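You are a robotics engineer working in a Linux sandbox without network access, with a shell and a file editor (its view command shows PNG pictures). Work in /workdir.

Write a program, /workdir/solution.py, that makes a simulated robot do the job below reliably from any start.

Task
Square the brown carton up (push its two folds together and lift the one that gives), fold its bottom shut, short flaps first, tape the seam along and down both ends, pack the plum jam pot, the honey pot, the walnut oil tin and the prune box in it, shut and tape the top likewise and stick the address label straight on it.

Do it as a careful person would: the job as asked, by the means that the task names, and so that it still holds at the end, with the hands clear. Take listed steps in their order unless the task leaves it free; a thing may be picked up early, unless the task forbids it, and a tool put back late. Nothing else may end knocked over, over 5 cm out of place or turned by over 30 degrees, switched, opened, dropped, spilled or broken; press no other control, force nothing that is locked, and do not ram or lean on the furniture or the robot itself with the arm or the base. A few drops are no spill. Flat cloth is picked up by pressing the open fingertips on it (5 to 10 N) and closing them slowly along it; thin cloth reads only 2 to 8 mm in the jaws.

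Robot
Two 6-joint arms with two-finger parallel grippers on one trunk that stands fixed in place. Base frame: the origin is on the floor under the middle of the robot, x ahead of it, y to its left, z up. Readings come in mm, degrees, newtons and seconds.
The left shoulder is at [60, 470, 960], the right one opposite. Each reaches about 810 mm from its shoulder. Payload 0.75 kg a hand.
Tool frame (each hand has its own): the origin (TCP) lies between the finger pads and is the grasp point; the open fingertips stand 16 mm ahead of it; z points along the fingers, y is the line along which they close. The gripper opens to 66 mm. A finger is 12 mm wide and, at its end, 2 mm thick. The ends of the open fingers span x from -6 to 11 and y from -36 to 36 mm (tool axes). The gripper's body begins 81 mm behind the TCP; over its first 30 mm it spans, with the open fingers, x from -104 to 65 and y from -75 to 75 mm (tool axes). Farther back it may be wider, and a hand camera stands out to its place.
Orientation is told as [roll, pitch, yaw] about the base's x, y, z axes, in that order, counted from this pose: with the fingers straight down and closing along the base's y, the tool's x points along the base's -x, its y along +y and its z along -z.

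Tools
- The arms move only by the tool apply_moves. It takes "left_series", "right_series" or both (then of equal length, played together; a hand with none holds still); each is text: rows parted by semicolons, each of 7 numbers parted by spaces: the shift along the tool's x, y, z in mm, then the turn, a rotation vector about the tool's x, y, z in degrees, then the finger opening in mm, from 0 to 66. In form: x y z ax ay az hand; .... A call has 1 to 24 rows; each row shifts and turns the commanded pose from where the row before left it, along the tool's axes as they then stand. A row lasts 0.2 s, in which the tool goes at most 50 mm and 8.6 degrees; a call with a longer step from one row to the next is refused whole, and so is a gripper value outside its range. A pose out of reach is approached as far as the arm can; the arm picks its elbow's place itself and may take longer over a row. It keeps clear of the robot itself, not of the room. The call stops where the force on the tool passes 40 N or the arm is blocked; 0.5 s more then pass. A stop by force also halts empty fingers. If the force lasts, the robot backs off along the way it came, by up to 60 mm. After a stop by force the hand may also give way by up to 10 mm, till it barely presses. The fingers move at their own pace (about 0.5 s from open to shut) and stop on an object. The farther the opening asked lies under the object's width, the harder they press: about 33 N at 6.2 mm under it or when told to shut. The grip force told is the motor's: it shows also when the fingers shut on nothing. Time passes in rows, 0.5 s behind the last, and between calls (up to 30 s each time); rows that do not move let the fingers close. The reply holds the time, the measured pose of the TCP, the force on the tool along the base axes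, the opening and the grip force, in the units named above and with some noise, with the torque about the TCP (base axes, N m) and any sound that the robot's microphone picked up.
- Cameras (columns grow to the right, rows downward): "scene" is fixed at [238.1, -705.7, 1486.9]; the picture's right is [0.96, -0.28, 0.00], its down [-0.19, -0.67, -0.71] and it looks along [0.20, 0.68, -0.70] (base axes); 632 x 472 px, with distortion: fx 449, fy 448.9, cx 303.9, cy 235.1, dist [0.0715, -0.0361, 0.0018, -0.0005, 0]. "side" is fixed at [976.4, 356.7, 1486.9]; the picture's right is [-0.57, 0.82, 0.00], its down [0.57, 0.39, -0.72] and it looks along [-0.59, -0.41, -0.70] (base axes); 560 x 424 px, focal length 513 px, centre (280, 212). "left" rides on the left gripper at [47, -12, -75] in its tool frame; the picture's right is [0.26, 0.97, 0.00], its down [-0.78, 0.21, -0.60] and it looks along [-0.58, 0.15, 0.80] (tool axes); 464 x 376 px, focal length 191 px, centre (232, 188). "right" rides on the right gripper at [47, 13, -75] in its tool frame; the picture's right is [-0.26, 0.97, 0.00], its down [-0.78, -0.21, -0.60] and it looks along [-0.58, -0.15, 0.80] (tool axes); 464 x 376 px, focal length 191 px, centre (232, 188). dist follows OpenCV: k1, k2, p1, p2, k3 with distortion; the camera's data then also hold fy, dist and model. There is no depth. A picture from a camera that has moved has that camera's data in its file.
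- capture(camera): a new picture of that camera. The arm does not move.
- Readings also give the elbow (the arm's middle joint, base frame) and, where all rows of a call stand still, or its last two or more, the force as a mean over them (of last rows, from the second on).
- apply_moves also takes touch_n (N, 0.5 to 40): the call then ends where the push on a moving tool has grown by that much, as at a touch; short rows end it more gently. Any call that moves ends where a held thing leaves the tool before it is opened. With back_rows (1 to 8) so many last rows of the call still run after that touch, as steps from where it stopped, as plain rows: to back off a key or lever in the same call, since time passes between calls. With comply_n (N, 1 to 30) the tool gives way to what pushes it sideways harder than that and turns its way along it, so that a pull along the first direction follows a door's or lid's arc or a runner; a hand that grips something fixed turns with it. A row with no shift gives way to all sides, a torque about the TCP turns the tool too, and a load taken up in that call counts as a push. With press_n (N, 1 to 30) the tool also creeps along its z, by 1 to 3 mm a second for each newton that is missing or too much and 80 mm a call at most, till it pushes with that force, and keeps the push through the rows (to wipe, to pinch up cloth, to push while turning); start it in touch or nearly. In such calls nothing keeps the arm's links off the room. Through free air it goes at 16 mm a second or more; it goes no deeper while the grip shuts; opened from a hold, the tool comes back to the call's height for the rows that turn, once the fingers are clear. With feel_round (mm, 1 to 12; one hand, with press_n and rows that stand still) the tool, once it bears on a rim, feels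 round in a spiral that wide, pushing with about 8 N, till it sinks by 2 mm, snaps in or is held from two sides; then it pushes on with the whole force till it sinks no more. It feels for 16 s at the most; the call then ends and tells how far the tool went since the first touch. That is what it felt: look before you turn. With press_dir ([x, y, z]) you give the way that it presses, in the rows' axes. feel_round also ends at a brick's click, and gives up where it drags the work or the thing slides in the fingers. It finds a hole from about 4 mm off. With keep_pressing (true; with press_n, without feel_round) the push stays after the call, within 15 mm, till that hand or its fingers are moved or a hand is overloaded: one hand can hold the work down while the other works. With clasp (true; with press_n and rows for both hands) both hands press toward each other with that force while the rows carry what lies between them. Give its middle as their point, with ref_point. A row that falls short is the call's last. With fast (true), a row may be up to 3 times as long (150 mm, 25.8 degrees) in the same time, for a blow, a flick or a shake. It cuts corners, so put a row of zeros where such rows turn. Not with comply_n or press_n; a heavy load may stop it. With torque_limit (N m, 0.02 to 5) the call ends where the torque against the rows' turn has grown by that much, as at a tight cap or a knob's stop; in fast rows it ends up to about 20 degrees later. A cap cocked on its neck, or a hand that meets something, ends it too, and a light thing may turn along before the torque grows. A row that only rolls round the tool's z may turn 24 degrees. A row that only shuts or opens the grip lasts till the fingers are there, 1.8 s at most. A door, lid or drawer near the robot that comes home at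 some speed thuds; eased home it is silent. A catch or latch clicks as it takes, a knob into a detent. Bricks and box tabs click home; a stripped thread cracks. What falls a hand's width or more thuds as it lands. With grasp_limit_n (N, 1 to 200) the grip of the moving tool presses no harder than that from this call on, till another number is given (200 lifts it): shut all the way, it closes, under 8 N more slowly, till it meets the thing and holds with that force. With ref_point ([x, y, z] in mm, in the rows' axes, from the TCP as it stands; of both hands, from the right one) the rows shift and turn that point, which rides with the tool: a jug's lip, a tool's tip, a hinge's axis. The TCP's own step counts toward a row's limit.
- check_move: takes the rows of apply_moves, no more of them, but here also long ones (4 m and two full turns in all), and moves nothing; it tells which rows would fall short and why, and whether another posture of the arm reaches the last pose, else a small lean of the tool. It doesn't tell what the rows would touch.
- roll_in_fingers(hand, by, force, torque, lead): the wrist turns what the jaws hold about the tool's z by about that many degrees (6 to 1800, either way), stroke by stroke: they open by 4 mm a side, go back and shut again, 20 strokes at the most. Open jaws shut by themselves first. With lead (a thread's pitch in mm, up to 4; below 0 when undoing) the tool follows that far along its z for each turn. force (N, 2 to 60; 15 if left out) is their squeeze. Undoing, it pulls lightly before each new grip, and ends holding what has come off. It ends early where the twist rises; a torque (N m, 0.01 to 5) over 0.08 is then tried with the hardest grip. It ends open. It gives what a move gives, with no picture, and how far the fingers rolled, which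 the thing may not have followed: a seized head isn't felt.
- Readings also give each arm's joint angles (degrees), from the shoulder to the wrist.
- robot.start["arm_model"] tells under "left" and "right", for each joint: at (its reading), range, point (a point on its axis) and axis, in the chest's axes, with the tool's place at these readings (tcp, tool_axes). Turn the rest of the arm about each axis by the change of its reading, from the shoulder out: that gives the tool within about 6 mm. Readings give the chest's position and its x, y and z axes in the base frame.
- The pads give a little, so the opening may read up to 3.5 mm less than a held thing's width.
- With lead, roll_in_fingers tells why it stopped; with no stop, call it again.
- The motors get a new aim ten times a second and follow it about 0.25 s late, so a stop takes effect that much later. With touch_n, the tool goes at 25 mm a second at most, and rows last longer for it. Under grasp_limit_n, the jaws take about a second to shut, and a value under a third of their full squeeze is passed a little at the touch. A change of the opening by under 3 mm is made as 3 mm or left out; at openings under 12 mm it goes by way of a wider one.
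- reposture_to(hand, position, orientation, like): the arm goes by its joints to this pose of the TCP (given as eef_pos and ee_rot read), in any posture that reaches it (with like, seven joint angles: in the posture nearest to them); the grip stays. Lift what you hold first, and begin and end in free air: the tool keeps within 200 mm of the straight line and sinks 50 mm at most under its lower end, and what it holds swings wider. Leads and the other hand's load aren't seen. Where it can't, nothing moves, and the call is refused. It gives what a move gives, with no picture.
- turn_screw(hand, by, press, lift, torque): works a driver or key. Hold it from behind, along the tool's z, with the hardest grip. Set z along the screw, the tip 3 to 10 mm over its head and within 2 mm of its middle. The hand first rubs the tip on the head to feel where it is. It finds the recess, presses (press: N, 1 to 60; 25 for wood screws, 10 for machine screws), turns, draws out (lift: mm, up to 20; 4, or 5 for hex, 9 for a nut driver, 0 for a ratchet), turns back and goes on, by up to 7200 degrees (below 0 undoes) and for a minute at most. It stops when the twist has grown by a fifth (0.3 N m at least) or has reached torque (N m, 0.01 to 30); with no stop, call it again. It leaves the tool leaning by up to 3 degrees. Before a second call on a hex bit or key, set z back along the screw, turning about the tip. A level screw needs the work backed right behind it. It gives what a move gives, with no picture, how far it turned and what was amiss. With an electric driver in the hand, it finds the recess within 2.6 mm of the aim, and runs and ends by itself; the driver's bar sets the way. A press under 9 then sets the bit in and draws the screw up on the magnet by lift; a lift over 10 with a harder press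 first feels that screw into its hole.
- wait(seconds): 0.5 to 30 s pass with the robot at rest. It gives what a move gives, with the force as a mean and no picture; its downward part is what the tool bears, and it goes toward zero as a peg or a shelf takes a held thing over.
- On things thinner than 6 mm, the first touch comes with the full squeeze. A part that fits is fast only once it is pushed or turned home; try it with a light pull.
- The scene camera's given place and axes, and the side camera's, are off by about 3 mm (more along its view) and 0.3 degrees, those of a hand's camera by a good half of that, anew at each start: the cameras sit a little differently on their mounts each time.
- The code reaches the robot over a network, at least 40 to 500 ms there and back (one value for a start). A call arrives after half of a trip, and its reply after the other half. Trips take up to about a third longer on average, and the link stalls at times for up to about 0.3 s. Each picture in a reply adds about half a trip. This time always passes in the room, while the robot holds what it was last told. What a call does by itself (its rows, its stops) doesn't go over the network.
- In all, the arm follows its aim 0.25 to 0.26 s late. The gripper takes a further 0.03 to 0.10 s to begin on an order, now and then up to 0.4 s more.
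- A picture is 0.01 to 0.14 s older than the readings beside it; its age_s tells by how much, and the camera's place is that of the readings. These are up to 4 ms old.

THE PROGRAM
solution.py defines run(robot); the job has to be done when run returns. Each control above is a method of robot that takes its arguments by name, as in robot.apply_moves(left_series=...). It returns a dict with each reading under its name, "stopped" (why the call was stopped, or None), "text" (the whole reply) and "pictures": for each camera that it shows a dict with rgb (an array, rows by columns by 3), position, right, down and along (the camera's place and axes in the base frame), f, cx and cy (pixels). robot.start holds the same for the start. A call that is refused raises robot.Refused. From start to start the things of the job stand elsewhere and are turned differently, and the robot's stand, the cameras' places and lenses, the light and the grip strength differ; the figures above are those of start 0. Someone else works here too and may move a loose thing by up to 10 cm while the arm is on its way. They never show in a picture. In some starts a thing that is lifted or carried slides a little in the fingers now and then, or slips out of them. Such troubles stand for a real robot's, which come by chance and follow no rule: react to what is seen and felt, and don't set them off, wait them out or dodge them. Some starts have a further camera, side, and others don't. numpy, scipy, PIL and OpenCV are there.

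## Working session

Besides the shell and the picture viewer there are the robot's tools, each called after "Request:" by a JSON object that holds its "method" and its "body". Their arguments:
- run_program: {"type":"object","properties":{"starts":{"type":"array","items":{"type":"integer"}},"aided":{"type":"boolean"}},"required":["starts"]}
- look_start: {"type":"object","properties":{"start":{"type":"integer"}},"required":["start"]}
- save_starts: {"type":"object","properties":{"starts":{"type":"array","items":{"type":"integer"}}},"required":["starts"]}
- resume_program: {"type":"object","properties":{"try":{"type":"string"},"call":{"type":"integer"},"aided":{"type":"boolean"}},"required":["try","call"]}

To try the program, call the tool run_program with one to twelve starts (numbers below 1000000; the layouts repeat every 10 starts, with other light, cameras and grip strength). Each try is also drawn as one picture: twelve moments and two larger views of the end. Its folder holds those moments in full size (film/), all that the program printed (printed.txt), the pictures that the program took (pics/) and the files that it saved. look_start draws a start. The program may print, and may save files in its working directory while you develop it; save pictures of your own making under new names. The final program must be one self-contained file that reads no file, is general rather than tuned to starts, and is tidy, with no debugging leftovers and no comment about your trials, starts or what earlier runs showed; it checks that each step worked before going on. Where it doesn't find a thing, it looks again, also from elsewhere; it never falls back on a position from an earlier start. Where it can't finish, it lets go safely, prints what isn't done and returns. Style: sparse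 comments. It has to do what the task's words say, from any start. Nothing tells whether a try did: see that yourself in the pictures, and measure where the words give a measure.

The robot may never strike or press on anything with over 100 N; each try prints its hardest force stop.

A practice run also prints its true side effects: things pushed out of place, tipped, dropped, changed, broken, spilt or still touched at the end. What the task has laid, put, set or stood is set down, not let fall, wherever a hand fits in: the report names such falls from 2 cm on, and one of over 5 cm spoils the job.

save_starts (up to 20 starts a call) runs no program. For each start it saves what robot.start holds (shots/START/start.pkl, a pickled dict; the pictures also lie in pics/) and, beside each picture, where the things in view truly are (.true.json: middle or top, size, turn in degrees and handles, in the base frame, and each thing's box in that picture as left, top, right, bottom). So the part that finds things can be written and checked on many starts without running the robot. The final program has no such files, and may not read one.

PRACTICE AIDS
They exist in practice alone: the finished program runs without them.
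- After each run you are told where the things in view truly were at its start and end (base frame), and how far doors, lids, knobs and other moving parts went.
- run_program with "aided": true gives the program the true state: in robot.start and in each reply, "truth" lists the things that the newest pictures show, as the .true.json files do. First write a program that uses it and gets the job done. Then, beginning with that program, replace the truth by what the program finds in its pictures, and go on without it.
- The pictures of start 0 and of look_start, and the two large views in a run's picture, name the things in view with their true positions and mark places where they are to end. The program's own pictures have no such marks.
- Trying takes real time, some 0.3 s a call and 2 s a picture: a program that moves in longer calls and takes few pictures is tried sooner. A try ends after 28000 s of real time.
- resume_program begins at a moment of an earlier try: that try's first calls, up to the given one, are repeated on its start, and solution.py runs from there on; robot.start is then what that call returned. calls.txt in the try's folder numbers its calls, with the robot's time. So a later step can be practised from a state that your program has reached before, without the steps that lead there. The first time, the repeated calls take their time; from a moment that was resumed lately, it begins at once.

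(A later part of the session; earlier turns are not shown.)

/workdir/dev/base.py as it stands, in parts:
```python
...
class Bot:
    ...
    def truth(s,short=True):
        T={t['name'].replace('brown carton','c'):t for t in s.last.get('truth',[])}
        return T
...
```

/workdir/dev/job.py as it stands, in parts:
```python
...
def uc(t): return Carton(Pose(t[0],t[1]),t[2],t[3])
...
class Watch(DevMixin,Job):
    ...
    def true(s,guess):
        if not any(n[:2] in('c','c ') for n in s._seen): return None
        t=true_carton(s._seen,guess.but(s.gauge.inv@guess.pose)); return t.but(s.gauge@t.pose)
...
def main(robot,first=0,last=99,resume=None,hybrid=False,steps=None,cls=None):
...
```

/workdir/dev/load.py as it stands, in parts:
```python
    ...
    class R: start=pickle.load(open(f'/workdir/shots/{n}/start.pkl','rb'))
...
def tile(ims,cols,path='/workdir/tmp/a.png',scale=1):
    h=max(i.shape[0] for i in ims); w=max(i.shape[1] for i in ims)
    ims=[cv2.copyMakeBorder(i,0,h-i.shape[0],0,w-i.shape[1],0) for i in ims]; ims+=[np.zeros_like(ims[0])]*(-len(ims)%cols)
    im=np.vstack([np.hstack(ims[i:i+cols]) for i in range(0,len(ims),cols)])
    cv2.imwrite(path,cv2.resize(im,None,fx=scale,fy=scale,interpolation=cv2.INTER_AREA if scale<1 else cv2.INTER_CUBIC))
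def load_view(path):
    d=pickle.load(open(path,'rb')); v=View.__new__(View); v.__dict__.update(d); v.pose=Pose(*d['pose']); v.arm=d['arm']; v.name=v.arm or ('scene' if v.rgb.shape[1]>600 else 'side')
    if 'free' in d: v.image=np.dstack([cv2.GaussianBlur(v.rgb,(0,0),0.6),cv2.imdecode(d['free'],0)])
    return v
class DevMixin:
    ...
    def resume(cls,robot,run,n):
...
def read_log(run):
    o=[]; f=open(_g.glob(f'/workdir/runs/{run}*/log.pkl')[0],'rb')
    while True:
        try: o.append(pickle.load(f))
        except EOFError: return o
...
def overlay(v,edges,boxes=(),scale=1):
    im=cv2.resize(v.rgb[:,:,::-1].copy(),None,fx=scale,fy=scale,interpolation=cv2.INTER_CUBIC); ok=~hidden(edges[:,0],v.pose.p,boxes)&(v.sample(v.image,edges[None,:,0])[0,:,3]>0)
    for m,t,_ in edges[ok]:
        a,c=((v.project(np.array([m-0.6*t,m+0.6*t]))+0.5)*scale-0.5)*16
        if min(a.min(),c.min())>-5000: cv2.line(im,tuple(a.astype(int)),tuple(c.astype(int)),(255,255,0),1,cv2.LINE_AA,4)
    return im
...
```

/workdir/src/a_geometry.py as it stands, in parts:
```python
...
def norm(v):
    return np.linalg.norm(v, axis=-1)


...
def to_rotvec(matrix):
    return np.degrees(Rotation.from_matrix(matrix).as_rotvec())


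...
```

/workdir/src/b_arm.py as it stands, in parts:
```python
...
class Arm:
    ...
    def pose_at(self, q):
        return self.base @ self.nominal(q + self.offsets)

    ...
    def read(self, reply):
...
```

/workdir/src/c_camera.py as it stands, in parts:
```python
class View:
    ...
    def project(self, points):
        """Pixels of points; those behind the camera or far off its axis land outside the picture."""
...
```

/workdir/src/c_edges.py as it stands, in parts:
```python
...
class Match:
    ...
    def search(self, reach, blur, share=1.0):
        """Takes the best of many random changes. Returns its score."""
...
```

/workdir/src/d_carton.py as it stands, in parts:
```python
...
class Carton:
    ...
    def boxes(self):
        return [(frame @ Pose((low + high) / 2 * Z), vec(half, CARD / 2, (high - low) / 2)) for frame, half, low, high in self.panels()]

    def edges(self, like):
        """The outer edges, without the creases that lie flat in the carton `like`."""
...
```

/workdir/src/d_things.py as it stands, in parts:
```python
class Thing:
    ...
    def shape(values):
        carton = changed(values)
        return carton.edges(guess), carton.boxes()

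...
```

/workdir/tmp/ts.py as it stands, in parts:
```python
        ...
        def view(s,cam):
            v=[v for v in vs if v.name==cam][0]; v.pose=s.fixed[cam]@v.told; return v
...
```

```bash
cd /workdir; grep -v "^      p\|heard: rip\|align\|^   [plhwtl]" runs/079_start3/dev.txt | cut -c1-175
```

```text
gauge [ 3.4 -5.6 -0.8] cpu15
   carton q0.74 err[-0.3, -0.2, 0.1] yaw-0.1 tilt0 sh-0.0  worst1 p[475.8 -45.7 746.3] az89.2 up[1.0, -0.01, 0.0] sh2 
MARK 0 finding the things real248 cpu15 69
   grip70 approach:99 l w0.0
L75 hold_flat:56 q0.70 n119 f1 0.2s err[-0.2, -1.7, 0.1] yaw-0.1 tilt0 sh-0.0  worst2 
L84 hold_flat:64 q0.73 n116 f1 0.2s err[-0.2, -1.8, 0.1] yaw-0.3 tilt0 sh-0.0  worst3 
L102 raise_flap:93 q0.55 n89 f1 0.2s err[-0.3, -0.8, -2.5] yaw-0.9 tilt3 sh-0.0  worst13 BAD
L116 raise_flap:98 q0.68 n136 f1 0.2s err[0.5, 0.1, 0.1] yaw0.1 tilt0 sh0.0  worst2 
L123 take_flap:38 q0.70 n155 f1 0.2s err[0.1, -0.6, 0.1] yaw-0.1 tilt0 sh0.0  worst3 
   grip128 take_flap:41 r w2.4
L134 open_sleeve:111 q0.62 n109 f1 0.2s err[1.7, -0.0, -5.0] yaw-0.2 tilt3 sh-0.6 {'bb': -4} worst12 BAD
L165 open_sleeve:122 q0.63 n110 f1 0.2s err[2.0, 1.4, -3.0] yaw-0.4 tilt1 sh0.1 {'bb': -5} worst8 
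L172 stand_up:129 q0.62 n140 f1 0.2s err[1.9, 0.8, -3.7] yaw-0.4 tilt2 sh0.6 {'bb': -7} worst10 BAD
L181 stand_up:138 q0.55 n106 f1 0.2s err[-1.2, 1.5, -0.6] yaw-0.0 tilt1 sh0.4 {'ft': 5, 'lt': 5, 'rb': 6} worst9 
L186 take_flap:38 q0.51 n98 f1 0.2s err[-1.3, 1.6, -0.6] yaw-0.0 tilt1 sh0.1 {'rb': 6} worst8 
   grip191 take_flap:41 l w2.7
L204 squeeze:151 q0.62 n108 f1 0.3s err[-0.0, 1.2, 0.5] yaw0.1 tilt2 sh1.2  worst7 
L226 square_up:164 q0.62 n167 f1 0.3s err[-0.5, 1.7, 0.2] yaw-0.1 tilt0 sh-0.8  worst7 
MARK 1 squaring the carton real672 cpu19 227
L235 fold_short_flaps:74 q0.60 n142 f1 0.3s err[-0.5, -0.5, 0.1] yaw0.0 tilt0 sh0.1  worst2 
L250 fold_short_flaps:79 q0.60 n161 f1 0.3s err[-0.2, -0.7, 0.1] yaw-0.1 tilt0 sh0.6  worst3 
   grip251 approach:99 r w0.0
   grip257 approach:99 l w0.0
L264 fold_long_flaps:107 q0.59 n130 f1 0.3s err[0.1, 0.9, 0.2] yaw-0.4 tilt0 sh-0.8  worst3 
L286 fold_long_flaps:112 q0.59 n125 f1 0.3s err[0.6, 1.1, 0.2] yaw0.8 tilt0 sh-0.1  worst5 
L307 fold_long_flaps:117 q0.46 n84 f1 0.3s err[1.1, 2.2, 0.3] yaw0.6 tilt0 sh0.7 {'ft': 4} worst6 
L319 fold_long_flaps:123 q0.56 n126 f1 0.3s err[-0.8, 0.7, 0.1] yaw-0.0 tilt0 sh-0.1  worst4 
MARK 2 shutting the bottom real925 cpu23 320
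S325 find:116 tape gun UNSEEN 0.3s
S328 find:116 tape gun [633.  63. 769.] 89 err[2.2, -0.3, 0.0] yaw0.0 0.0s
S334 close_in:130 tape gun [632.6  62.1 769. ] 89 err[1.9, -1.2, 0.0] yaw-0.0 0.0s
   grip340 take_gun:30 l w23.5
H346 run_tape:51 [179.9  32.7  -1.7] g-42.6 w21.8 roller[-148.5   -9.3  -47.4] TRUE [178.1  33.8  -2.4] [ -0.8 -42.3   0.9] roller[-149.1   -8.6  -46. ]
H362 run_tape:56 [181.   32.8  -0.8] g-43.2 w21.8 roller[-70.4   0.7  14.8] TRUE [180.6  34.6  -2.1] [ -3.9 -42.4   2.4] roller[-70.9   4.5  14.6]
H370 run_tape:59 [181.1  32.   -1.4] g-42.7 w21.8 roller[85.7 -1.4 16. ] TRUE [182.2  34.4  -3.7] [  0.9 -42.6   0.4] roller[85.1 -3.6 14.6]
H382 run_tape:67 [182.5  32.7  -2.2] g-43.3 w21.8 roller[121.2  -2.8 -52.4] TRUE [182.9  33.4  -4.9] [ -0.9 -42.9  -1.8] roller[125.2  -4.2 -57.9]
  >> 383 None ['heard: snap']
H385 return_gun:73 [182.3  32.6  -1.4] g-43.6 w21.8 roller[177.4  -0.6  51.4] TRUE [182.4  33.5  -4.3] [ -0.7 -43.   -1.4] roller[181.8  -1.5  47.6]
   MOVED 395 red tape gun [547.0, 228.0, 1096.0] [659.0, 211.0, 769.0] 0
S395 return_gun:84 tape gun [625.9  58.4 769. ] 94 err[2.9, -1.4, 0.0] yaw0.5 0.0s
MARK 3 taping the bottom real1236 cpu25 396
L406 turn_over:23 q0.52 n139 f1 0.3s err[-2.1, -0.2, 0.1] yaw-0.3 tilt0 sh1.4 {'rb': -7} worst11 BAD
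L421 turn_over:32 q0.61 n108 f1 0.3s err[-0.3, -0.6, 0.1] yaw0.0 tilt0 sh-0.0 {'bb': -4, 'rt': 6} worst7 
MARK 4 turning the carton over real1316 cpu26 422
L433 spread:52 q0.64 n154 f1 0.3s err[-0.1, -0.2, 0.1] yaw-0.0 tilt0 sh-0.0  worst4 
L448 spread:57 q0.62 n154 f1 0.3s err[-0.0, 0.1, 0.1] yaw-0.1 tilt0 sh-0.3  worst3 
L457 spread:52 q0.48 n115 f1 0.3s err[0.2, -1.1, 0.1] yaw0.1 tilt0 sh-0.1  worst4 
L472 spread:57 q0.57 n142 f1 0.3s err[0.6, 0.5, 0.0] yaw-0.1 tilt0 sh-0.1 {'lb': 4, 'rb': 4} worst6 
S477 close_in:130 plum jam pot [414.5 250.6 740. ] 0 err[0.7, 0.4, 0.0] yaw0.0 0.0s
   grip483 pack:59 l w51.0
L488 pack:61 q0.60 n214 f1 0.3s err[-0.4, 0.4, 0.1] yaw0.4 tilt0 sh0.2 {'lb': 5} worst6 
   MOVED 498 plum jam pot [428.0, 14.0, 947.0] [429.0, 14.0, 775.0] 0
L501 pack:68 q0.60 n205 f1 0.3s err[-0.5, 0.4, 0.2] yaw0.4 tilt0 sh0.3  worst6 
S505 close_in:130 honey pot [390.5 359.7 740. ] 0 err[-1.7, 0.2, 0.0] yaw0.0 0.0s
   grip511 pack:59 l w50.7
L516 pack:61 q0.61 n231 f1 0.3s err[0.8, 0.1, 0.2] yaw0.1 tilt0 sh0.3  worst5 
   MOVED 526 honey pot [363.0, 69.0, 951.0] [364.0, 72.0, 774.0] 0
L529 pack:68 q0.61 n223 f1 0.3s err[0.2, -0.5, 0.2] yaw0.2 tilt0 sh0.2 {'lb': 4} worst6 
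S533 close_in:130 walnut oil tin [514.3 244.8 740. ] 55 err[-0.4, 0.9, 0.0] yaw0.1 0.0s
   grip539 pack:59 l w39.4
L545 pack:61 q0.62 n226 f1 0.3s err[-0.2, 0.4, 0.1] yaw-0.2 tilt0 sh0.1 {'lb': 4} worst6 
   MOVED 555 walnut oil tin [440.0, 92.0, 949.0] [439.0, 93.0, 777.0] 0
L558 pack:68 q0.61 n223 f1 0.3s err[0.2, 0.4, 0.1] yaw-0.2 tilt0 sh0.0 {'lb': 5} worst7 
S562 close_in:130 prune box [506.1 339.1 740. ] 144 err[0.1, 0.1, 0.0] yaw0.5 0.0s
   grip568 pack:59 l w44.5
L574 pack:61 q0.55 n200 f1 0.3s err[0.1, -0.1, 0.1] yaw0.1 tilt0 sh0.3  worst5 
   MOVED 584 prune box [351.0, -8.0, 937.0] [351.0, -8.0, 767.0] 0
L587 pack:68 q0.56 n204 f1 0.3s err[0.1, -0.1, 0.2] yaw0.1 tilt0 sh0.2  worst5 
MARK 5 packing real1622 cpu32 588
L596 fold_short_flaps:74 q0.52 n120 f1 0.3s err[-0.4, 0.8, 0.2] yaw-0.2 tilt0 sh0.4 {'lb': 4, 'rt': 4} worst6 
L613 fold_short_flaps:79 q0.56 n142 f1 0.3s err[-0.7, 0.0, 0.1] yaw0.3 tilt0 sh-0.1 {'lb': 5} worst7 
   grip614 approach:99 r w0.0
   grip620 approach:99 l w0.0
L627 fold_long_flaps:107 q0.62 n132 f1 0.3s err[-0.4, 0.8, 0.1] yaw0.1 tilt0 sh1.0 {'lb': 5} worst8 
L649 fold_long_flaps:112 q0.60 n126 f1 0.3s err[0.6, 1.4, 0.2] yaw0.3 tilt0 sh0.1 {'lb': 6} worst8 
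L670 fold_long_flaps:117 q0.49 n82 f1 0.3s err[1.4, 1.1, 0.2] yaw-0.2 tilt0 sh0.2  worst4 
L682 fold_long_flaps:123 q0.52 n104 f1 0.2s err[-0.9, 1.4, 0.2] yaw-0.2 tilt0 sh-1.0  worst6 
MARK 6 shutting the top real1856 cpu35 683
S688 find:116 tape gun [624.   57.9 769. ] 94 err[0.9, -1.9, 0.0] yaw0.5 0.0s
S693 close_in:130 tape gun [625.7  58.5 769. ] 93 err[2.6, -1.3, 0.0] yaw0.0 0.0s
   grip699 take_gun:30 l w22.8
H705 run_tape:51 [181.3  33.6  -0.2] g-40.7 w21.8 roller[-146.4   -2.1  -47.8] TRUE [179.4  34.4   0. ] [ -8.  -40.2   3.9] roller[-148.8    4.6  -46.5]
  >> 713 None ['heard: snap, rip']
H721 run_tape:56 [181.8  32.8   1.1] g-41.4 w21.8 roller[-69.5   1.4  14.5] TRUE [181.2  34.3  -0.8] [ -1.  -42.1   1.3] roller[-70.5  -1.9  14.6]
H729 run_tape:59 [182.   32.5  -0. ] g-42.2 w21.8 roller[87.  -5.2 14.4] TRUE [181.8  34.4  -2.2] [  1.3 -41.9   0.3] roller[86.4 -6.9 14.4]
  >> 740 None ['heard: snap, rip']
H741 run_tape:67 [182.4  32.2  -0.1] g-42.5 w21.8 roller[122.2  -1.  -53.4] TRUE [183.9  33.3  -2.8] [ -1.5 -42.1  -1.5] roller[125.6  -1.8 -59.8]
  >> 742 None ['heard: snap']
H744 return_gun:73 [183.   32.4   0.2] g-42.6 w21.8 roller[177.2   1.3  52.6] TRUE [182.6  33.8  -2.2] [ -1.2 -42.3  -2.2] roller[184.7   0.2  46.8]
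   MOVED 753 red tape gun [555.0, 234.0, 1022.0] [663.0, 209.0, 769.0] 0
S753 return_gun:84 tape gun [633.4  56.1 769. ] 96 err[1.7, -0.7, 0.0] yaw0.3 0.0s
MARK 7 taping the top real2131 cpu38 754
S757 find:116 label [ 408.3 -345.7  815. ] -1 err[-0.5, -0.9, 0.0] yaw0.0 0.0s
S763 close_in:130 label [ 408.6 -347.1  815. ] -1 err[-0.1, -2.3, 0.0] yaw-0.0 0.0s
   grip773 take_label:17 r w3.1
L781 lay_label:30 q0.49 n100 f1 0.3s err[-0.9, 0.8, 0.2] yaw0.3 tilt0 sh-0.3 {'lb': 6, 'rt': -6} worst8 
   MOVED 804 address label [412.0, 22.0, 930.0] [417.0, 19.0, 845.0] 0
L807 lay_label:41 q0.49 n121 f1 0.3s err[-2.4, 2.5, 0.3] yaw-0.4 tilt0 sh-0.5 {'rt': -7} worst10 BAD
MARK 8 labelling real2275 cpu39 808
```

```bash
cd /workdir; cat > dev/lg.py <<'E'
# python dev/lg.py RUN from to [starts..]: dev.txt between two MARK numbers (step indices), compact
import sys,glob,re
run,a,b=sys.argv[1],int(sys.argv[2]),int(sys.argv[3])
for d in sorted(glob.glob(f'/workdir/runs/{run}_start*'),key=lambda d:int(d.split('start')[1])):
    if sys.argv[4:] and d.split('start')[1] not in sys.argv[4:]: continue
    k=None; o=[]; L=open(d+'/dev.txt').read().replace('\n      p',' | p').split('\n')
    k=next((int(l.split()[1]) for l in L if l.startswith('MARK')),a)
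    for l in L:
        if l.startswith('MARK'): k=int(l.split()[1])+1; continue
        if a<=k<=b and l.strip() and not re.search(r"\['heard: (rip,? ?)+'\]|^  File|^    |grip\d+ approach",l):
            l=re.sub(r' f1 \d\.\ds| up\[-?0\.0\d?, -?0\.0\d?, -?1\.0\]| tilt0|\'|(?<=\d)\.(?=[ \]])',"",l); o.append(re.sub(' +',' ',l).replace('stopped in row','STOP').replace('the force on the tool passed its limit','force')[:200])
    if o: print('==',d.split('/')[-1]); print('\n'.join(o))
E
python dev/lg.py 079 4 4; python dev/lg.py 079 5 5 0 1 5
```

```text
== 079_start0
L407 turn_over:23 q0.55 n163 err[-1.0, -0.6, 0.1] yaw-0.1 sh0.5 worst2 | p[381.3 45.9 866.4] az46.3 sh88 fb=90 bb=90 lb=90 rb=90
 >> 418 STOP 3 (right hand): force []
 >> 419 STOP 4 (right hand): force []
L424 turn_over:32 q0.39 n78 f2 3.3s err[34.7, 30.4, -24.4] yaw-3.3 tilt14 sh0.5 worst78 BAD | p[362.3 -2.4 816.9] az55.2 up[0.12, 0.21, 0.97] sh88 fb=90 bb=90 lb=90 rb=90
== 079_start1
L402 turn_over:23 q0.51 n172 err[-1.4, 1.4, -0.3] yaw-0.1 sh0.7 {lb: -6} worst8 | p[380.3 42.3 866.4] az46.6 sh87 fb=90 bb=90 lb=90 rb=90
 MOVED 414 walnut oil tin [534.0, 261.0, 770.0] [555.0, 304.0, 770.0] 0
L417 turn_over:32 q0.29 n65 f2 3.5s err[-37.0, 79.2, -26.1] yaw-41.8 tilt93 sh0.7 worst337 BAD | p[434 -51.2 818.6] az105.4 up[0.96, 0.27, 0.0] sh87 fb=90 bb=90 lb=90 rb=90
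== 079_start3
L406 turn_over:23 q0.52 n139 err[-2.1, -0.2, 0.1] yaw-0.3 sh1.4 {rb: -7} worst11 BAD | p[379.7 38.4 866.4] az46.5 sh87 ft=4 fb=90 bb=90 lb=90 rb=90
L421 turn_over:32 q0.61 n108 err[-0.3, -0.6, 0.1] yaw0.0 sh-0.0 {bb: -4, rt: 6} worst7 | p[398.7 29.9 792.4] az48.3 sh87 fb=90 bb=90 lb=90 rb=90
== 079_start4
L402 turn_over:23 q0.55 n186 err[-2.1, 0.3, 0.1] yaw0.1 sh0.2 {fb: -9, rb: -6} worst12 BAD | p[378.3 42.4 866.4] az46.1 sh88 fb=90 bb=90 lb=90 rb=90
 MOVED 414 walnut oil tin [539.0, 235.0, 770.0] [545.0, 248.0, 770.0] 0
L417 turn_over:32 q0.69 n150 err[-1.0, -0.8, 0.1] yaw0.1 sh0.2 {lt: 7} worst11 BAD | p[403.1 24.8 792.4] az48.0 sh88 fb=90 bb=90 lb=90 rb=90
== 079_start5
L403 turn_over:23 q0.56 n103 err[0.7, 0.1, 0.1] yaw-0.8 sh1.4 {bt: 4, rb: -7} worst9 BAD | p[369.5 44.3 866.4] az45.3 sh88 fb=90 bb=90 lb=90 rb=90
 >> 409 None [heard: thud]
 >> 413 STOP 4 (left hand): force a []
 MOVED 416 plum jam pot [418.0, 238.0, 771.0] [415.0, 246.0, 771.0] 0
L419 turn_over:32 q0.43 n66 f2 3.0s err[-64.4, -117.6, 0.1] yaw-1.0 sh0.0 {lt: -76, rt: 57} worst136 BAD | p[461.4 145.6 792.4] az53.0 sh88 fb=90 bb=90 lt=76 lb=90 rt=-57 rb=90
== 079_start6
L407 turn_over:23 q0.56 n181 err[0.2, -1.0, 0.1] yaw-0.3 sh0.3 {fb: -11, bb: -12, rb: -5} worst17 BAD | p[379 38.2 866.4] az46.5 sh88 ft=6 fb=90 bb=90 lb=90 rb=90
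 >> 418 STOP 3 (right hand): force []
 >> 419 STOP 5 (right hand): force []
L424 turn_over:32 q0.56 n125 err[-0.7, 0.5, 0.1] yaw-0.1 sh-0.0 worst4 | p[404 51.8 792.4] az42.7 sh88 fb=90 bb=90 lb=90 rb=90
== 079_start7
L412 turn_over:23 q0.55 n161 err[-0.8, 0.4, 0.1] yaw0.1 sh0.4 {lb: -6} worst8 | p[378.8 42.6 866.4] az47.8 sh87 ft=4 fb=90 bb=90 lb=90 rb=90
 >> 418 None [heard: thud]
 >> 422 STOP 3 (right hand): force []
 >> 423 STOP 4 (right hand): force []
L428 turn_over:32 q0.62 n116 f2 3.4s err[-0.7, -1.1, 0.1] yaw0.4 sh0.3 {bb: -6, lt: 55, rt: -74} worst93 BAD | p[333.7 -88.5 792.4] az55.5 sh87 fb=90 bb=90 lt=-54 lb=90 rt=86 rb=90
== 079_start9
L411 turn_over:23 q0.47 n147 err[0.3, 1.4, -0.3] yaw0.5 sh-0.1 {rb: -7} worst9 | p[374.9 38.7 866.4] az46.1 sh87 fb=90 bb=90 lb=90 rb=90
 >> 417 None [heard: thud]
 >> 418 STOP 15 (right hand): force []
 >> 419 STOP 2 (right hand): force []
 >> 421 STOP 3 (right hand): force []
 >> 422 STOP 4 (right hand): force []
 >> 423 STOP 10 (right hand): force []
 >> 424 STOP 5 (right hand): the held thing left the tool; the comma []
L429 turn_over:32 q0.60 n106 err[-1.0, -0.3, 0.1] yaw0.2 sh-0.9 {lt: 25, rt: 15} worst35 BAD | p[396 34.4 792.4] az55.9 sh87 fb=90 bb=90 lt=-29 lb=90 rt=-36 rb=90
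== 079_start0
FAILED packing at 427: Failure(the right arm finds no way to [ 316 -59 1004]) File "/workdir/dev/job.py", line 97, in main
== 079_start1
FAILED packing at 418: Failure(the left arm finds no way to [563 103 819]) File "/workdir/dev/job.py", line 97, in main
== 079_start5
FAILED packing at 422: Failure(the right arm finds no way to [391 55 957]) File "/workdir/dev/job.py", line 97, in main
```

```bash
cd /workdir; cat > dev/fl.py <<'E'
# python dev/fl.py RUN_startN from to: per call tip, error to aim, force, q2, width of both arms
import sys
exec(open('/workdir/dev/load.py').read())
run,a,c=sys.argv[1],int(sys.argv[2]),int(sys.argv[3]); which=sys.argv[4] if len(sys.argv)>4 else 'lr'
f=sorted(_g.glob(f'/workdir/runs/{run}/state_*.pkl')); b=Watch.resume(None,run,int(f[0].split('_')[-1][:-4])) if f else Watch.resume(None,*sys.argv[5].split('/'))
I=lambda v:' '.join(f'{x:4.0f}' for x in v)
for n,t,st,arms in read_log(run+'/../'+run):
    if a<=n<=c: print(n,'S' if st else ' ',' | '.join(f"{I(A.pose_at(q)@TIP)} e{I(A.pose_at(q).p-A.pose_at(aq).p)} r{norm(to_rotvec(A.pose_at(q).R@A.pose_at(aq).R.T)):3.0f} f{I(F)} q{I(q[[1,2,4]])} w{w:4.1f}" for A,(q,aq,F,T,w) in zip(b.arms,arms) if A.name[0] in which))
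E
for s in "0 407 421" "5 403 416" "3 406 418"; do set -- $s; echo == $1; python dev/fl.py 079_start$1 $2 $3; done
```

```text
== 0
408    478  151  876 e  -0    3   -5 r  0 f   0    1    4 q  51   58   94 w39.8 |  278  -59  876 e  -3   -1   -5 r  1 f  -4   -6    4 q  11  132  -18 w40.1
409    472  143  863 e  -1    3   -6 r  0 f   1    0    4 q  52   59   92 w39.8 |  287  -52  865 e  -2   -1   -4 r  1 f  -4   -7    4 q  14  130  -19 w40.1
410    473  143  864 e  -2    3   -6 r  0 f -15    6    2 q  52   59   93 w39.8 |  288  -52  865 e  -1   -2   -5 r  1 f  -3   -8   -1 q  14  130  -19 w40.1
411    469  139  859 e  -1    5  -12 r  1 f  21   -5   -5 q  52   60   92 w39.4 |  290  -46  865 e  -4   -2   -5 r  1 f  -8  -13    4 q  15  128  -18 w39.4
412    469  138  871 e   0    6   -6 r  1 f  12    8   -7 q  51   60   92 w38.4 |  293  -46  864 e  -2   -2   -6 r  1 f -14  -18    4 q  15  128  -18 w38.8
413    425   94  928 e -62  -22   79 r147 f  -8   18    5 q  32  113   71 w39.4 |  429 -139  926 e 116  -75   83 r125 f -10  -18    5 q  30  116  -72 w39.4
414    423  101  940 e -57  -17  100 r 35 f  12    6   -5 q  24  100   60 w38.8 |  429 -147  939 e 115  -81  100 r 32 f  15   -7   -4 q  21  105  -61 w39.1
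415    476  129  834 e   1    6   -5 r  0 f  -8   16    3 q  54   62   85 w38.8 |  332  -79  833 e  10   -9   -4 r  3 f  -5  -10    6 q  20  131  -23 w38.8
416    474  131  822 e  -1    3    2 r  0 f   6   13   11 q  55   62   84 w39.4 |  330  -78  824 e  11   -6    4 r  2 f  -6  -14   12 q  22  131  -27 w39.4
417    478  131  821 e   3    6    9 r  1 f  -4   18   15 q  55   62   84 w39.8 |  332  -76  823 e  19   -8   12 r  4 f  -9  -21   21 q  23  132  -30 w40.1
418 S  481  131  820 e  -2   -4   29 r  2 f   4   -1   -1 q  56   61   84 w39.8 |  332  -74  823 e  33    5   31 r  4 f  -2   -3    1 q  24  132  -31 w40.5
419 S  483  133  815 e  -0   -2   24 r  1 f   3   -1   -2 q  56   62   83 w39.4 |  334  -72  823 e  35    8   31 r  4 f   1    3   -3 q  24  131  -31 w40.5
420    492  148  879 e  -1   -3    7 r  1 f   4   -2   -8 q  51   57   91 w39.8 |  300  -97  873 e  -1   -1    2 r  0 f   1    2  -10 q   8  138  -19 w39.8
== 5
404    469  149  876 e  -0    3   -5 r  1 f   3   -2    3 q  50   60   91 w39.8 |  265  -58  876 e  -4   -1   -4 r  1 f   0    1    5 q  11  132  -21 w39.8
405    464  141  863 e  -0    3   -5 r  1 f   4   -0    5 q  51   62   88 w39.8 |  274  -51  865 e  -3   -0   -3 r  1 f  -3   -7    4 q  14  130  -22 w39.8
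406    459  135  864 e  -0    4   -6 r  1 f  22   -7   -5 q  50   63   88 w39.3 |  280  -46  865 e  -4   -0   -4 r  1 f  -8  -11    3 q  15  129  -21 w39.6
407    458  135  865 e  -0    5   -6 r  1 f  10    9   -6 q  50   63   88 w38.4 |  282  -45  866 e  -3    0   -3 r  1 f -12  -17    4 q  15  129  -21 w38.4
408    421   94  927 e -66  -23   80 r152 f  -9   17    4 q  29  115   64 w39.3 |  425 -139  923 e 112  -73   83 r128 f  -8  -15    4 q  28  117  -70 w39.3
409    399   77  942 e -80  -42  101 r 35 f   1   -2   -6 q  26   99   60 w39.8 |  406 -120  939 e  93  -53  102 r 38 f  10    5   -5 q  23  104  -66 w39.8
410    437   85  841 e -37  -39    3 r  5 f -17    7    8 q  53   62   82 w38.9 |  336  -69  847 e  14    3   12 r  3 f   3    1    9 q  20  130  -27 w40.5
411    440   86  834 e -34  -42   14 r  5 f  -5    1   17 q  54   62   81 w37.5 |  334  -70  832 e  14    1   11 r  3 f   2   -0    8 q  22  130  -30 w40.2
412    441   86  834 e -41  -53   23 r  6 f -21    9   24 q  55   60   83 w36.6 |  325  -71  817 e  15    2   11 r  3 f   4    1    8 q  24  131  -33 w40.2
413 S  444   83  836 e -48  -68   42 r  6 f   2   -1    1 q  56   59   83 w35.4 |  321  -71  805 e  23   15   15 r  2 f  -0   -0   -6 q  26  131  -34 w40.0
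414    489  124  826 e  -4  -26   32 r  5 f -17    1   21 q  58   56   83 w36.1 |  301  -84  797 e   3    2    7 r  1 f   5    6   -9 q  26  135  -37 w39.8
415    493  152  877 e  -1    1    5 r  1 f  -2   -1   -6 q  51   57   88 w40.0 |  303  -95  879 e   2    1    7 r  1 f   3    2   -9 q   8  137  -20 w39.8
== 3
407    478  144  877 e  -0    2   -4 r  1 f   2    0    4 q  51   58   95 w39.8 |  278  -66  875 e  -4   -1   -6 r  1 f   0   -0    4 q  10  133  -20 w40.1
408    471  137  864 e  -1    2   -4 r  1 f   2   -0    4 q  52   60   93 w39.8 |  288  -59  866 e  -2   -1   -3 r  1 f  -4   -7    3 q  13  131  -20 w40.1
409    467  132  863 e  -0    3   -7 r  1 f  22   -5   -7 q  51   60   92 w39.1 |  291  -53  864 e  -4   -1   -4 r  1 f  -6  -10    4 q  14  130  -20 w39.4
410    468  131  865 e   1    4   -6 r  1 f  13    9   -8 q  51   61   92 w38.1 |  293  -53  865 e  -3   -1   -5 r  1 f -10  -14    0 q  14  130  -20 w38.4
411    424   93  926 e -63  -25   79 r147 f  -9   17    4 q  32  113   72 w39.4 |  430 -139  925 e 117  -75   83 r125 f  -8  -16    4 q  30  115  -74 w39.4
412    424  102  941 e -56  -18  102 r 35 f  13    6   -5 q  24  100   62 w38.8 |  425 -146  936 e 111  -79   99 r 33 f  12   -8   -5 q  21  105  -63 w38.8
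413    476  128  833 e   2    5   -4 r  1 f  -8   16    3 q  54   62   86 w38.4 |  324  -75  833 e   2   -4   -3 r  0 f  -5   -8    5 q  20  131  -25 w38.8
414    473  130  815 e  -1    3   -4 r  1 f   8   11    4 q  55   63   85 w38.4 |  324  -75  819 e   5   -4   -1 r  1 f  -3   -8    6 q  23  131  -28 w38.8
415    474  129  811 e  -2    3   -6 r  1 f  -3   14    5 q  56   62   85 w38.4 |  320  -74  812 e   4   -5   -3 r  1 f  -6  -13    6 q  24  131  -29 w38.8
416    481  127  808 e  -5  -10    5 r  1 f -15    2   10 q  58   59   86 w39.8 |  306  -81  798 e   1   -1   -2 r  1 f   4    6   -8 q  25  134  -34 w40.1
417    492  151  868 e  -1   -0   -4 r  1 f   5   -3   -6 q  52   57   92 w39.8 |  300  -98  867 e  -1   -3   -4 r  1 f   0    0   -9 q   9  137  -20 w40.1
```

```bash
cd /workdir; cat > dev/vs.py <<'E'
# python dev/vs.py scale cols RUN_startN/n[,n..][:cams] ... -> tmp/a.png ; shows the views of the look that ends at call n (or view n itself), o suffix = overlay fit
import sys
exec(open('/workdir/dev/load.py').read())
sc,cols=float(sys.argv[1]),int(sys.argv[2]); ims=[]
for a in sys.argv[3:]:
    a,_,cams=a.partition(':'); run,ns=a.split('/')
    for n in ns.split(','):
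        ov=n.endswith('o'); n=int(n.rstrip('o')); f=f'/workdir/runs/{run}/look{n:04d}.pkl'; d=pickle.load(open(f,'rb')) if os.path.exists(f) else dict(views=[n])
        for k in d['views']:
            v=load_view(f'/workdir/runs/{run}/v{k:04d}.pkl')
            if cams and v.name not in cams: continue
            im=overlay(v,uc(d['fit']).edges(uc(d['guess'])),uc(d['fit']).boxes()) if ov else v.rgb[:,:,::-1].copy()
            if not v.arm:
                c=np.clip(v.project(vec(420,20,830)).astype(int),(170,138),np.array(im.shape[1::-1])-(170,138)); im=cv2.resize(im[c[1]-138:c[1]+138,c[0]-170:c[0]+170],(464,376),interpolation=cv2.INTER_CUBIC)
            cv2.putText(im,f"{run.replace('_start','/')} {k} {v.name}",(3,14),0,0.5,(255,255,0)); ims.append(im)
tile(ims,cols,scale=sc)
E
python dev/vs.py 0.8 4 079_start0/407,424 079_start1/417 079_start5/419
```

```text
(no output)
```

View /workdir/tmp/a.png

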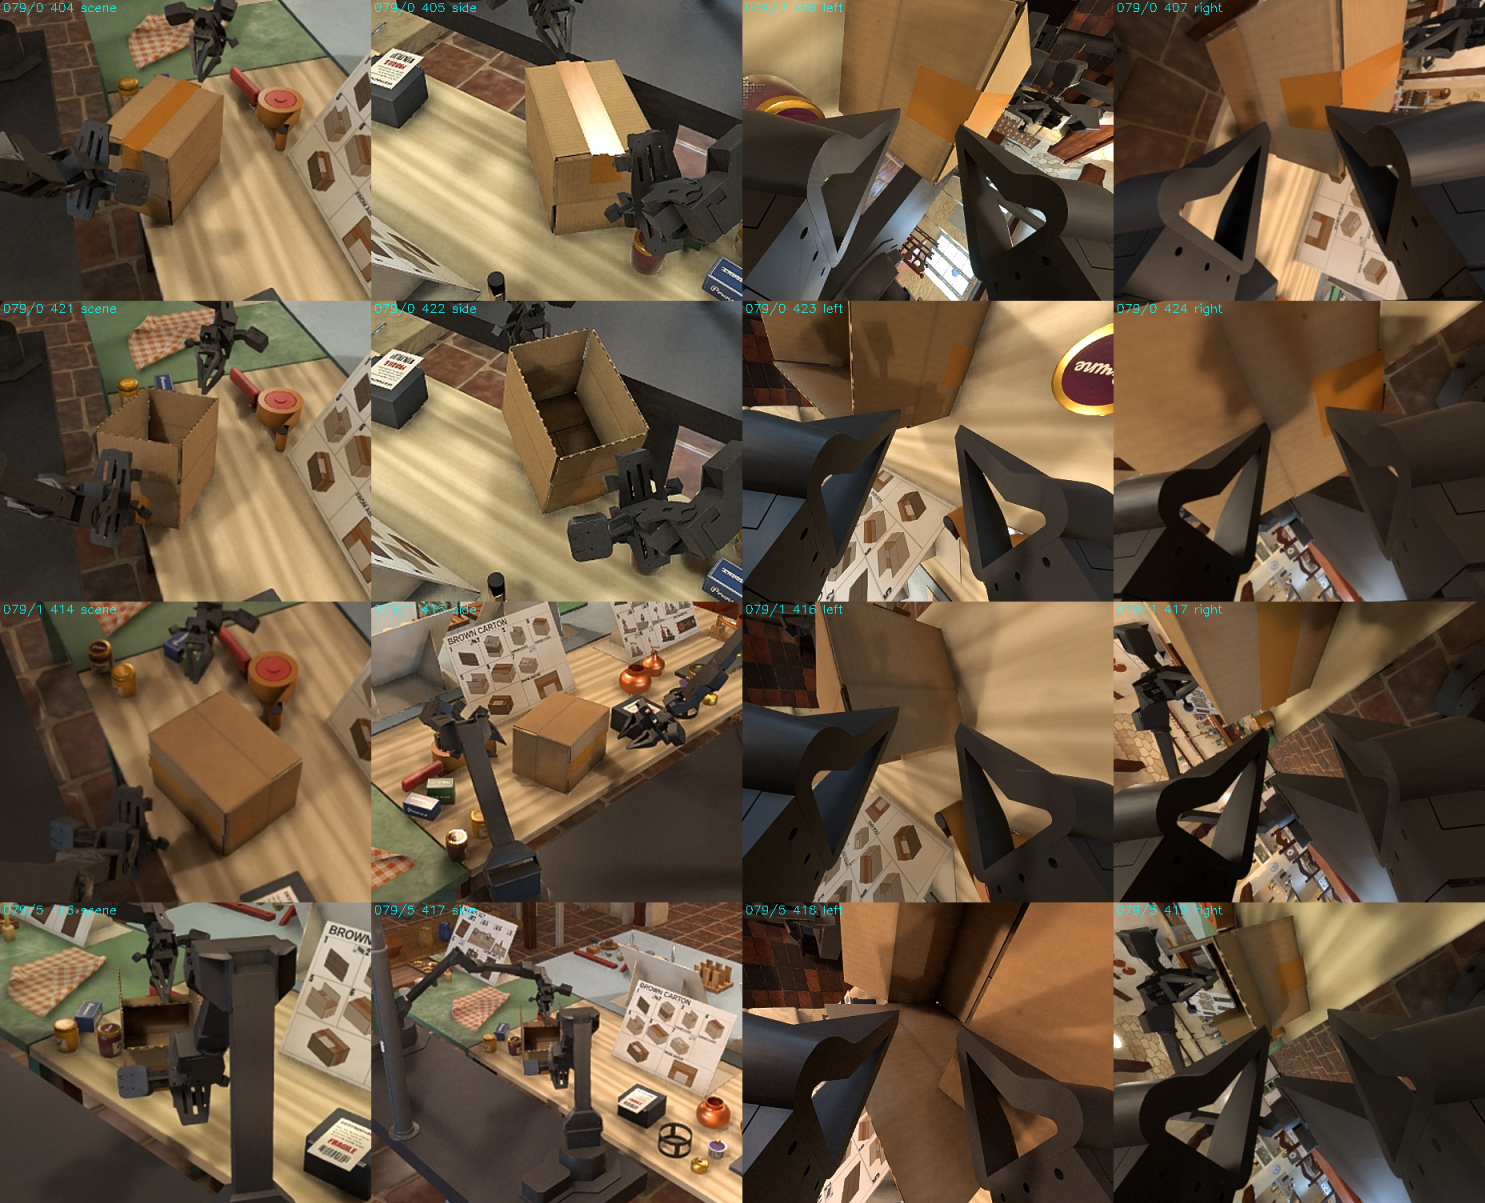

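```bash
cd /workdir; grep MARK runs/079_start{5,1,0,7,9}/dev.txt | grep "MARK 3"; cat > solution.py <<'E'
exec(open('/workdir/dev/load.py').read())
class W(Watch):
    fine=False
    def send(s,paths,**k):
        n=len(next(iter(paths.values())))
        if not s.fine or len(paths)<2: return super().send(paths,**k)
        for i in range(0,n,4):
            ok=super().send({a:p[i:i+4] for a,p in paths.items()},**k)
            s._seen={n:t for n,t in s.truth.items()}; t=s.true(s._last); s._last=t or s._last
            if t:
                o=[]
                for a in s.arms:
                    f=[t.pose.inv@(a.pose@(TIP+sg*Y*(a.width/2+1))) for sg in (1,-1)]; o.append(f"{f[0].round()} {f[1].round()} z{(t.pose.R.T@a.pose.R[:,2]).round(2).tolist()}")
                print(s.n,t.pose.p.round(),round(t.pose.yaw),t.pose.R[:,2].round(2).tolist(),'|',' | '.join(o))
            if not ok: return False
        return True
    def look(s,*a,**k):
        r=super().look(*a,**k); s.fine=True; s._last=s.carton; s.view('scene'); return r
def run(robot): main(robot,4,4,resume=('079_start5',393),cls=W)
E
ls runs/079_start5/state*; python dev/dry.py 5 | tail -3
```

```text
runs/079_start5/dev.txt:MARK 3 taping the bottom real1300 cpu24 393
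runs/079_start1/dev.txt:MARK 3 taping the bottom real1327 cpu28 392
runs/079_start0/dev.txt:MARK 3 taping the bottom real1504 cpu25 397
runs/079_start7/dev.txt:MARK 3 taping the bottom real1230 cpu23 402
runs/079_start9/dev.txt:MARK 3 taping the bottom real1215 cpu24 401
runs/079_start5/state_231.pkl
runs/079_start5/state_324.pkl
runs/079_start5/state_393.pkl
runs/079_start5/state_420.pkl
runs/079_start5/state_69.pkl
step               calls  q2 L,R  margin   |q4|   gap  furniture
turn_over           17    54  116   11   41   64   12  226   78    0 <<
dry ok 17 calls
```

Request:
{"method": "resume_program", "body": {"try": "079_start5", "call": 393, "aided": true}}

```text
start 5: the program ran to its end; ended at 642 s after 48 calls; force stops 1, the hardest at 40 N; side effects: pk carton left is still touched; pk carton left top is still touched; picture: runs/080_start5/film.png
truly, at the start (base frame, mm): brown carton middle [432.0, 32.0, 742.0], turned -95.0 degrees; plum jam pot middle [418.0, 238.0, 771.0], turned 26.0 degrees; brown carton inside top [387.0, 36.0, 818.0], turned -95.0 degrees; honey pot middle [361.0, 328.0, 771.0], turned -90.0 degrees; walnut oil tin middle [554.0, 285.0, 770.0], turned -103.0 degrees; prune box middle [463.0, 385.0, 760.0], turned 128.0 degrees; address label middle [432.0, -349.0, 815.0], turned -84.0 degrees; brown carton back bottom flap middle [330.0, -109.0, 751.0], turned to 0.0 degrees (shut 90.0, open 0.0); brown carton back wall middle [418.0, -117.0, 751.0], turned to 178.0 degrees (shut 90.0, open 0.0); brown carton front bottom flap middle [343.0, 40.0, 742.0], turned to 0.0 degrees (shut 90.0, open 0.0); brown carton right bottom flap middle [330.0, -145.0, 744.0], turned to -0.0 degrees (shut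 90.0, open 0.0); brown carton left bottom flap middle [350.0, 75.0, 748.0], turned to 0.0 degrees (shut 90.0, open 0.0); brown carton right wall middle [415.0, -152.0, 744.0], turned to 2.0 degrees (shut 90.0, open 0.0); brown carton left wall middle [435.0, 67.0, 748.0], turned to 2.0 degrees (shut 90.0, open 0.0); brown carton back top flap middle [507.0, -125.0, 751.0], turned to 0.0 degrees (shut 90.0, open 0.0); brown carton front top flap middle [520.0, 24.0, 742.0], turned to 0.0 degrees (shut 90.0, open 0.0)
truly, at the end (base frame, mm): plum jam pot middle [418.0, 238.0, 771.0], turned 26.0 degrees; honey pot middle [361.0, 328.0, 771.0], turned -90.0 degrees; walnut oil tin middle [554.0, 285.0, 770.0], turned -103.0 degrees; prune box middle [463.0, 385.0, 760.0], turned 128.0 degrees; address label middle [432.0, -349.0, 815.0], turned -84.0 degrees; brown carton left wall middle [508.0, 140.0, 846.0], turned to 88.1 degrees (shut 90.0, open 0.0); brown carton left top flap middle [502.0, 122.0, 929.0], turned to -2.6 degrees (shut 90.0, open 0.0); brown carton right top flap middle [375.0, -56.0, 876.0], turned to 0.5 degrees (shut 90.0, open 0.0); brown carton left bottom flap middle [491.0, 120.0, 792.0], turned to 89.8 degrees (shut 90.0, open 0.0); brown carton right wall middle [381.0, -37.0, 794.0], turned to 88.1 degrees (shut 90.0, open 0.0); brown carton back wall middle [380.0, 94.0, 824.0], turned to 91.9 degrees (shut 90.0, open 0.0); brown carton back top flap middle [374.0, 73.0, 910.0], turned to 1.3 degrees (shut 90.0, open 0.0); brown carton back bottom flap middle [416.0, 83.0, 773.0], turned to 90.0 degrees (shut 90.0, open 0.0); brown carton front bottom flap middle [482.0, 43.0, 769.0], turned to 90.1 degrees (shut 90.0, open 0.0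); brown carton front top flap middle [501.0, -10.0, 902.0], turned to 1.2 degrees (shut 90.0, open 0.0); red tape gun middle [680.0, 222.0, 769.0], turned -84.0 degrees
truly, parts that move: brown carton back bottom flap turns from 90 (shut) to 0 (open) degrees: 0 at the start, -93.6 to 90.3 on the way, 90 at the end; brown carton back wall turns from 90 (shut) to 0 (open) degrees: 178 at the start, 45 to 178 on the way, 91.9 at the end; brown carton front bottom flap turns from 90 (shut) to 0 (open) degrees: 0 at the start, -72.2 to 90.3 on the way, 90.1 at the end; brown carton right bottom flap turns from 90 (shut) to 0 (open) degrees: -0 at the start, -13.4 to 113.5 on the way, 89.8 at the end; brown carton left bottom flap turns from 90 (shut) to 0 (open) degrees: 0 at the start, 0 to 110.9 on the way, 89.8 at the end; brown carton right wall turns from 90 (shut) to 0 (open) degrees: 2 at the start, 2 to 135 on the way, 88.1 at the end; brown carton left wall turns from 90 (shut) to 0 (open) degrees: 2 at the start, 2 to 135 on the way, 88.1 at the end; brown carton back top flap turns from 90 (shut) to 0 (open) degrees: 0 at the start, -3 to 7.1 on the way, 1.3 at the end
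all done
```

```bash
cd /workdir; cat runs/080_start5/dev.txt | cut -c1-200
```

```text
L403 turn_over:23 q0.55 n102 f1 0.2s err[0.5, 0.1, 0.1] yaw-0.7 tilt0 sh1.4 {'rb': -6} worst9 
      p[369.5  44.3 866.4] az45.3 up[-0.0, -0.0, -1.0] sh88 fb=90 bt=5 bb=90 lb=90 rb=90
405 [369.  44. 866.] 45 [-0.0, -0.0, -1.0] | [132.   1. -26.] [156.  -2.   7.] z[-0.81, 0.07, 0.59] | [-133.   -4.  -26.] [-158.   -2.    8.] z[0.8, -0.08, 0.6]
406 [369.  44. 866.] 45 [-0.0, -0.0, -1.0] | [122.   2. -13.] [147.  -0.  21.] z[-0.8, 0.07, 0.59] | [-122.   -4.  -16.] [-147.   -1.   17.] z[0.8, -0.08, 0.6]
407 [369.  44. 866.] 45 [-0.0, -0.0, -1.0] | [122.   3. -16.] [147.   0.  18.] z[-0.81, 0.07, 0.59] | [-120.   -4.  -17.] [-145.   -2.   16.] z[0.8, -0.08, 0.6]
408 [370.  44. 866.] 45 [-0.0, 0.0, -1.0] | [115.   3. -11.] [139.   1.  23.] z[-0.81, 0.07, 0.59] | [-115.   -2.  -15.] [-139.    1.   18.] z[0.8, -0.07, 0.59]
409 [371.  45. 871.] 47 [0.06, 0.03, -1.0] | [114.   4. -10.] [135.   1.  24.] z[-0.84, 0.04, 0.54] | [-114.   -2.  -15.] [-141.   -1.   16.] z[0.76, -0.07, 0.65]
410 [375.  39. 897.] 58 [0.02, 0.03, -1.0] | [114.   4. -10.] [136.   1.  23.] z[-0.83, 0.06, 0.56] | [-115.   -3.  -16.] [-140.   -1.   16.] z[0.78, -0.06, 0.63]
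411 [396.  22. 911.] 69 [0.02, 0.02, -1.0] | [113.   4. -10.] [136.   1.  23.] z[-0.82, 0.06, 0.57] | [-115.   -2.  -15.] [-139.   -1.   17.] z[0.79, -0.05, 0.61]
412 [412.   0. 924.] 81 [0.01, 0.02, -1.0] | [112.   3. -11.] [136.   2.  22.] z[-0.82, 0.03, 0.57] | [-114.   -2.  -15.] [-139.   -2.   17.] z[0.79, -0.03, 0.61]
413 [421. -16. 934.] 90 [0.09, 0.02, -1.0] | [112.   3. -11.] [134.   3.  24.] z[-0.84, -0.0, 0.54] | [-114.   -2.  -14.] [-137.   -3.   20.] z[0.83, -0.02, 0.56]
414 [419. -20. 932.] 92 [0.41, 0.03, -0.91] | [112.   3. -11.] [126.   4.  28.] z[-0.94, -0.03, 0.34] | [-114.   -2.  -14.] [-130.   -2.   23.] z[0.92, 0.01, 0.39]
415 [418. -19. 931.] 92 [0.7, 0.03, -0.72] | [112.   3. -10.] [118.   3.  31.] z[-0.99, -0.03, 0.14] | [-113.   -2.  -15.] [-121.   -2.   26.] z[0.98, 0.02, 0.19]
416 [417. -19. 930.] 91 [0.9, 0.01, -0.43] | [112.   3. -11.] [112.   3.  31.] z[-1.0, -0.03, -0.0] | [-114.   -1.  -14.] [-114.   -1.   28.] z[1.0, 0.01, 0.01]
417 [418. -19. 929.] 91 [0.99, 0.01, -0.1] | [112.   2. -10.] [112.   3.  31.] z[-1.0, -0.03, -0.0] | [-114.   -1.  -14.] [-114.   -1.   28.] z[1.0, 0.02, 0.0]
418 [418. -20. 927.] 90 [0.97, 0.0, 0.25] | [113.   2. -10.] [112.   2.  32.] z[-1.0, -0.03, -0.0] | [-113.   -2.  -14.] [-113.   -1.   27.] z[1.0, 0.01, 0.0]
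419 [418. -18. 926.] 89 [0.83, -0.01, 0.56] | [114.   2. -11.] [112.   2.  31.] z[-1.0, -0.03, -0.04] | [-116.   -2.  -14.] [-113.   -1.   28.] z[1.0, 0.0, -0.07]
420 [420. -20. 927.] 90 [0.59, 0.01, 0.81] | [123.   3.  -9.] [112.   2.  30.] z[-0.96, -0.02, -0.27] | [-123.   -2.  -13.] [-113.   -1.   27.] z[0.97, 0.0, -0.25]
421 [428. -19. 907.] 89 [0.26, 0.0, 0.97] | [131.  14.  10.] [112.  13.  47.] z[-0.89, -0.02, -0.46] | [-132.    8.   10.] [-114.    8.   47.] z[0.89, 0.02, -0.45]
422 [429. -17. 902.] 87 [0.01, -0.03, 1.0] | [135.  14.  12.] [112.  14.  46.] z[-0.83, -0.01, -0.56] | [-139.    7.   15.] [-114.    7.   47.] z[0.79, -0.01, -0.62]
423 [427.  -6. 865.] 77 [0.01, 0.01, 1.0] | [135.  14.  14.] [111.  13.  47.] z[-0.8, -0.01, -0.6] | [-138.    7.   14.] [-114.    7.   47.] z[0.81, -0.02, -0.59]
424 [419.   8. 834.] 66 [-0.0, 0.0, 1.0] | [135.  15.  14.] [112.  14.  46.] z[-0.8, -0.02, -0.59] | [-138.    7.   14.] [-114.    7.   46.] z[0.8, 0.01, -0.6]
425 [409.  19. 803.] 54 [-0.0, 0.01, 1.0] | [136.  15.  14.] [112.  13.  46.] z[-0.8, -0.03, -0.59] | [-138.    7.   13.] [-114.    8.   46.] z[0.81, 0.05, -0.58]
426 [410.  20. 792.] 54 [-0.0, 0.0, 1.0] | [136.  14.  13.] [112.  13.  46.] z[-0.81, -0.04, -0.58] | [-138.    7.   13.] [-114.    7.   46.] z[0.81, 0.03, -0.58]
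427 [411.  21. 792.] 54 [0.0, 0.0, 1.0] | [136.  14.  12.] [112.  12.  47.] z[-0.82, -0.05, -0.57] | [-137.    7.   12.] [-113.    7.   46.] z[0.82, 0.02, -0.57]
  >> 428 stopped in row 4 (right hand): the force on the tool passed its limit  []
428 [414.  22. 792.] 52 [-0.0, 0.0, 1.0] | [137.  15.  12.] [113.  13.  47.] z[-0.82, -0.09, -0.56] | [-137.    7.   10.] [-114.    7.   46.] z[0.84, 0.04, -0.54]
429 [417.  15. 792.] 53 [0.0, -0.0, 1.0] | [136.  12.  12.] [112.  12.  47.] z[-0.82, -0.07, -0.57] | [-139.   30.   -5.] [-115.   31.   29.] z[0.82, 0.04, -0.58]
430 [420.  14. 792.] 53 [0.0, 0.0, 1.0] | [138.  12.  10.] [113.  12.  47.] z[-0.82, -0.08, -0.57] | [-140.   37.  -11.] [-116.   39.   23.] z[0.82, 0.05, -0.57]
431 [422.  16. 798.] 54 [0.03, 0.04, 1.0] | [140.  12.  11.] [113.  13.  46.] z[-0.79, -0.07, -0.61] | [-154.   43.  -26.] [-131.   45.    9.] z[0.84, 0.05, -0.54]
432 [429.  22. 813.] 55 [0.11, 0.16, 0.98] | [144.  12.  16.] [113.  13.  46.] z[-0.69, -0.07, -0.72] | [-157.   48.  -64.] [-140.   49.  -26.] z[0.91, 0.04, -0.41]
433 [428.  39. 797.] 55 [0.04, -0.03, 1.0] | [137.  12.  13.] [112.  13.  47.] z[-0.81, -0.07, -0.59] | [-190.   29.   16.] [-165.   32.   49.] z[0.81, 0.01, -0.58]
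434 [435.  49. 815.] 55 [-0.05, -0.18, 0.98] | [131.  12.  10.] [113.  13.  47.] z[-0.9, -0.07, -0.44] | [-197.   30.   68.] [-167.   33.   97.] z[0.69, -0.0, -0.72]
435 [436.  53. 819.] 55 [-0.07, -0.22, 0.97] | [129.  12.   9.] [112.  13.  47.] z[-0.91, -0.07, -0.4] | [-198.   30.   81.] [-167.   33.  108.] z[0.66, -0.0, -0.75]
L439 turn_over:32 q0.25 n26 f2 2.6s err[-39.4, -24.8, -26.8] yaw-3.0 tilt13 sh1.5  worst76 BAD
      p[436.4  52.8 819.3] az54.6 up[-0.07, -0.22, 0.97] sh88 fb=90 bb=90 lt=-3 lb=90 rb=90
MARK 4 turning the carton over real126 cpu6 441
```

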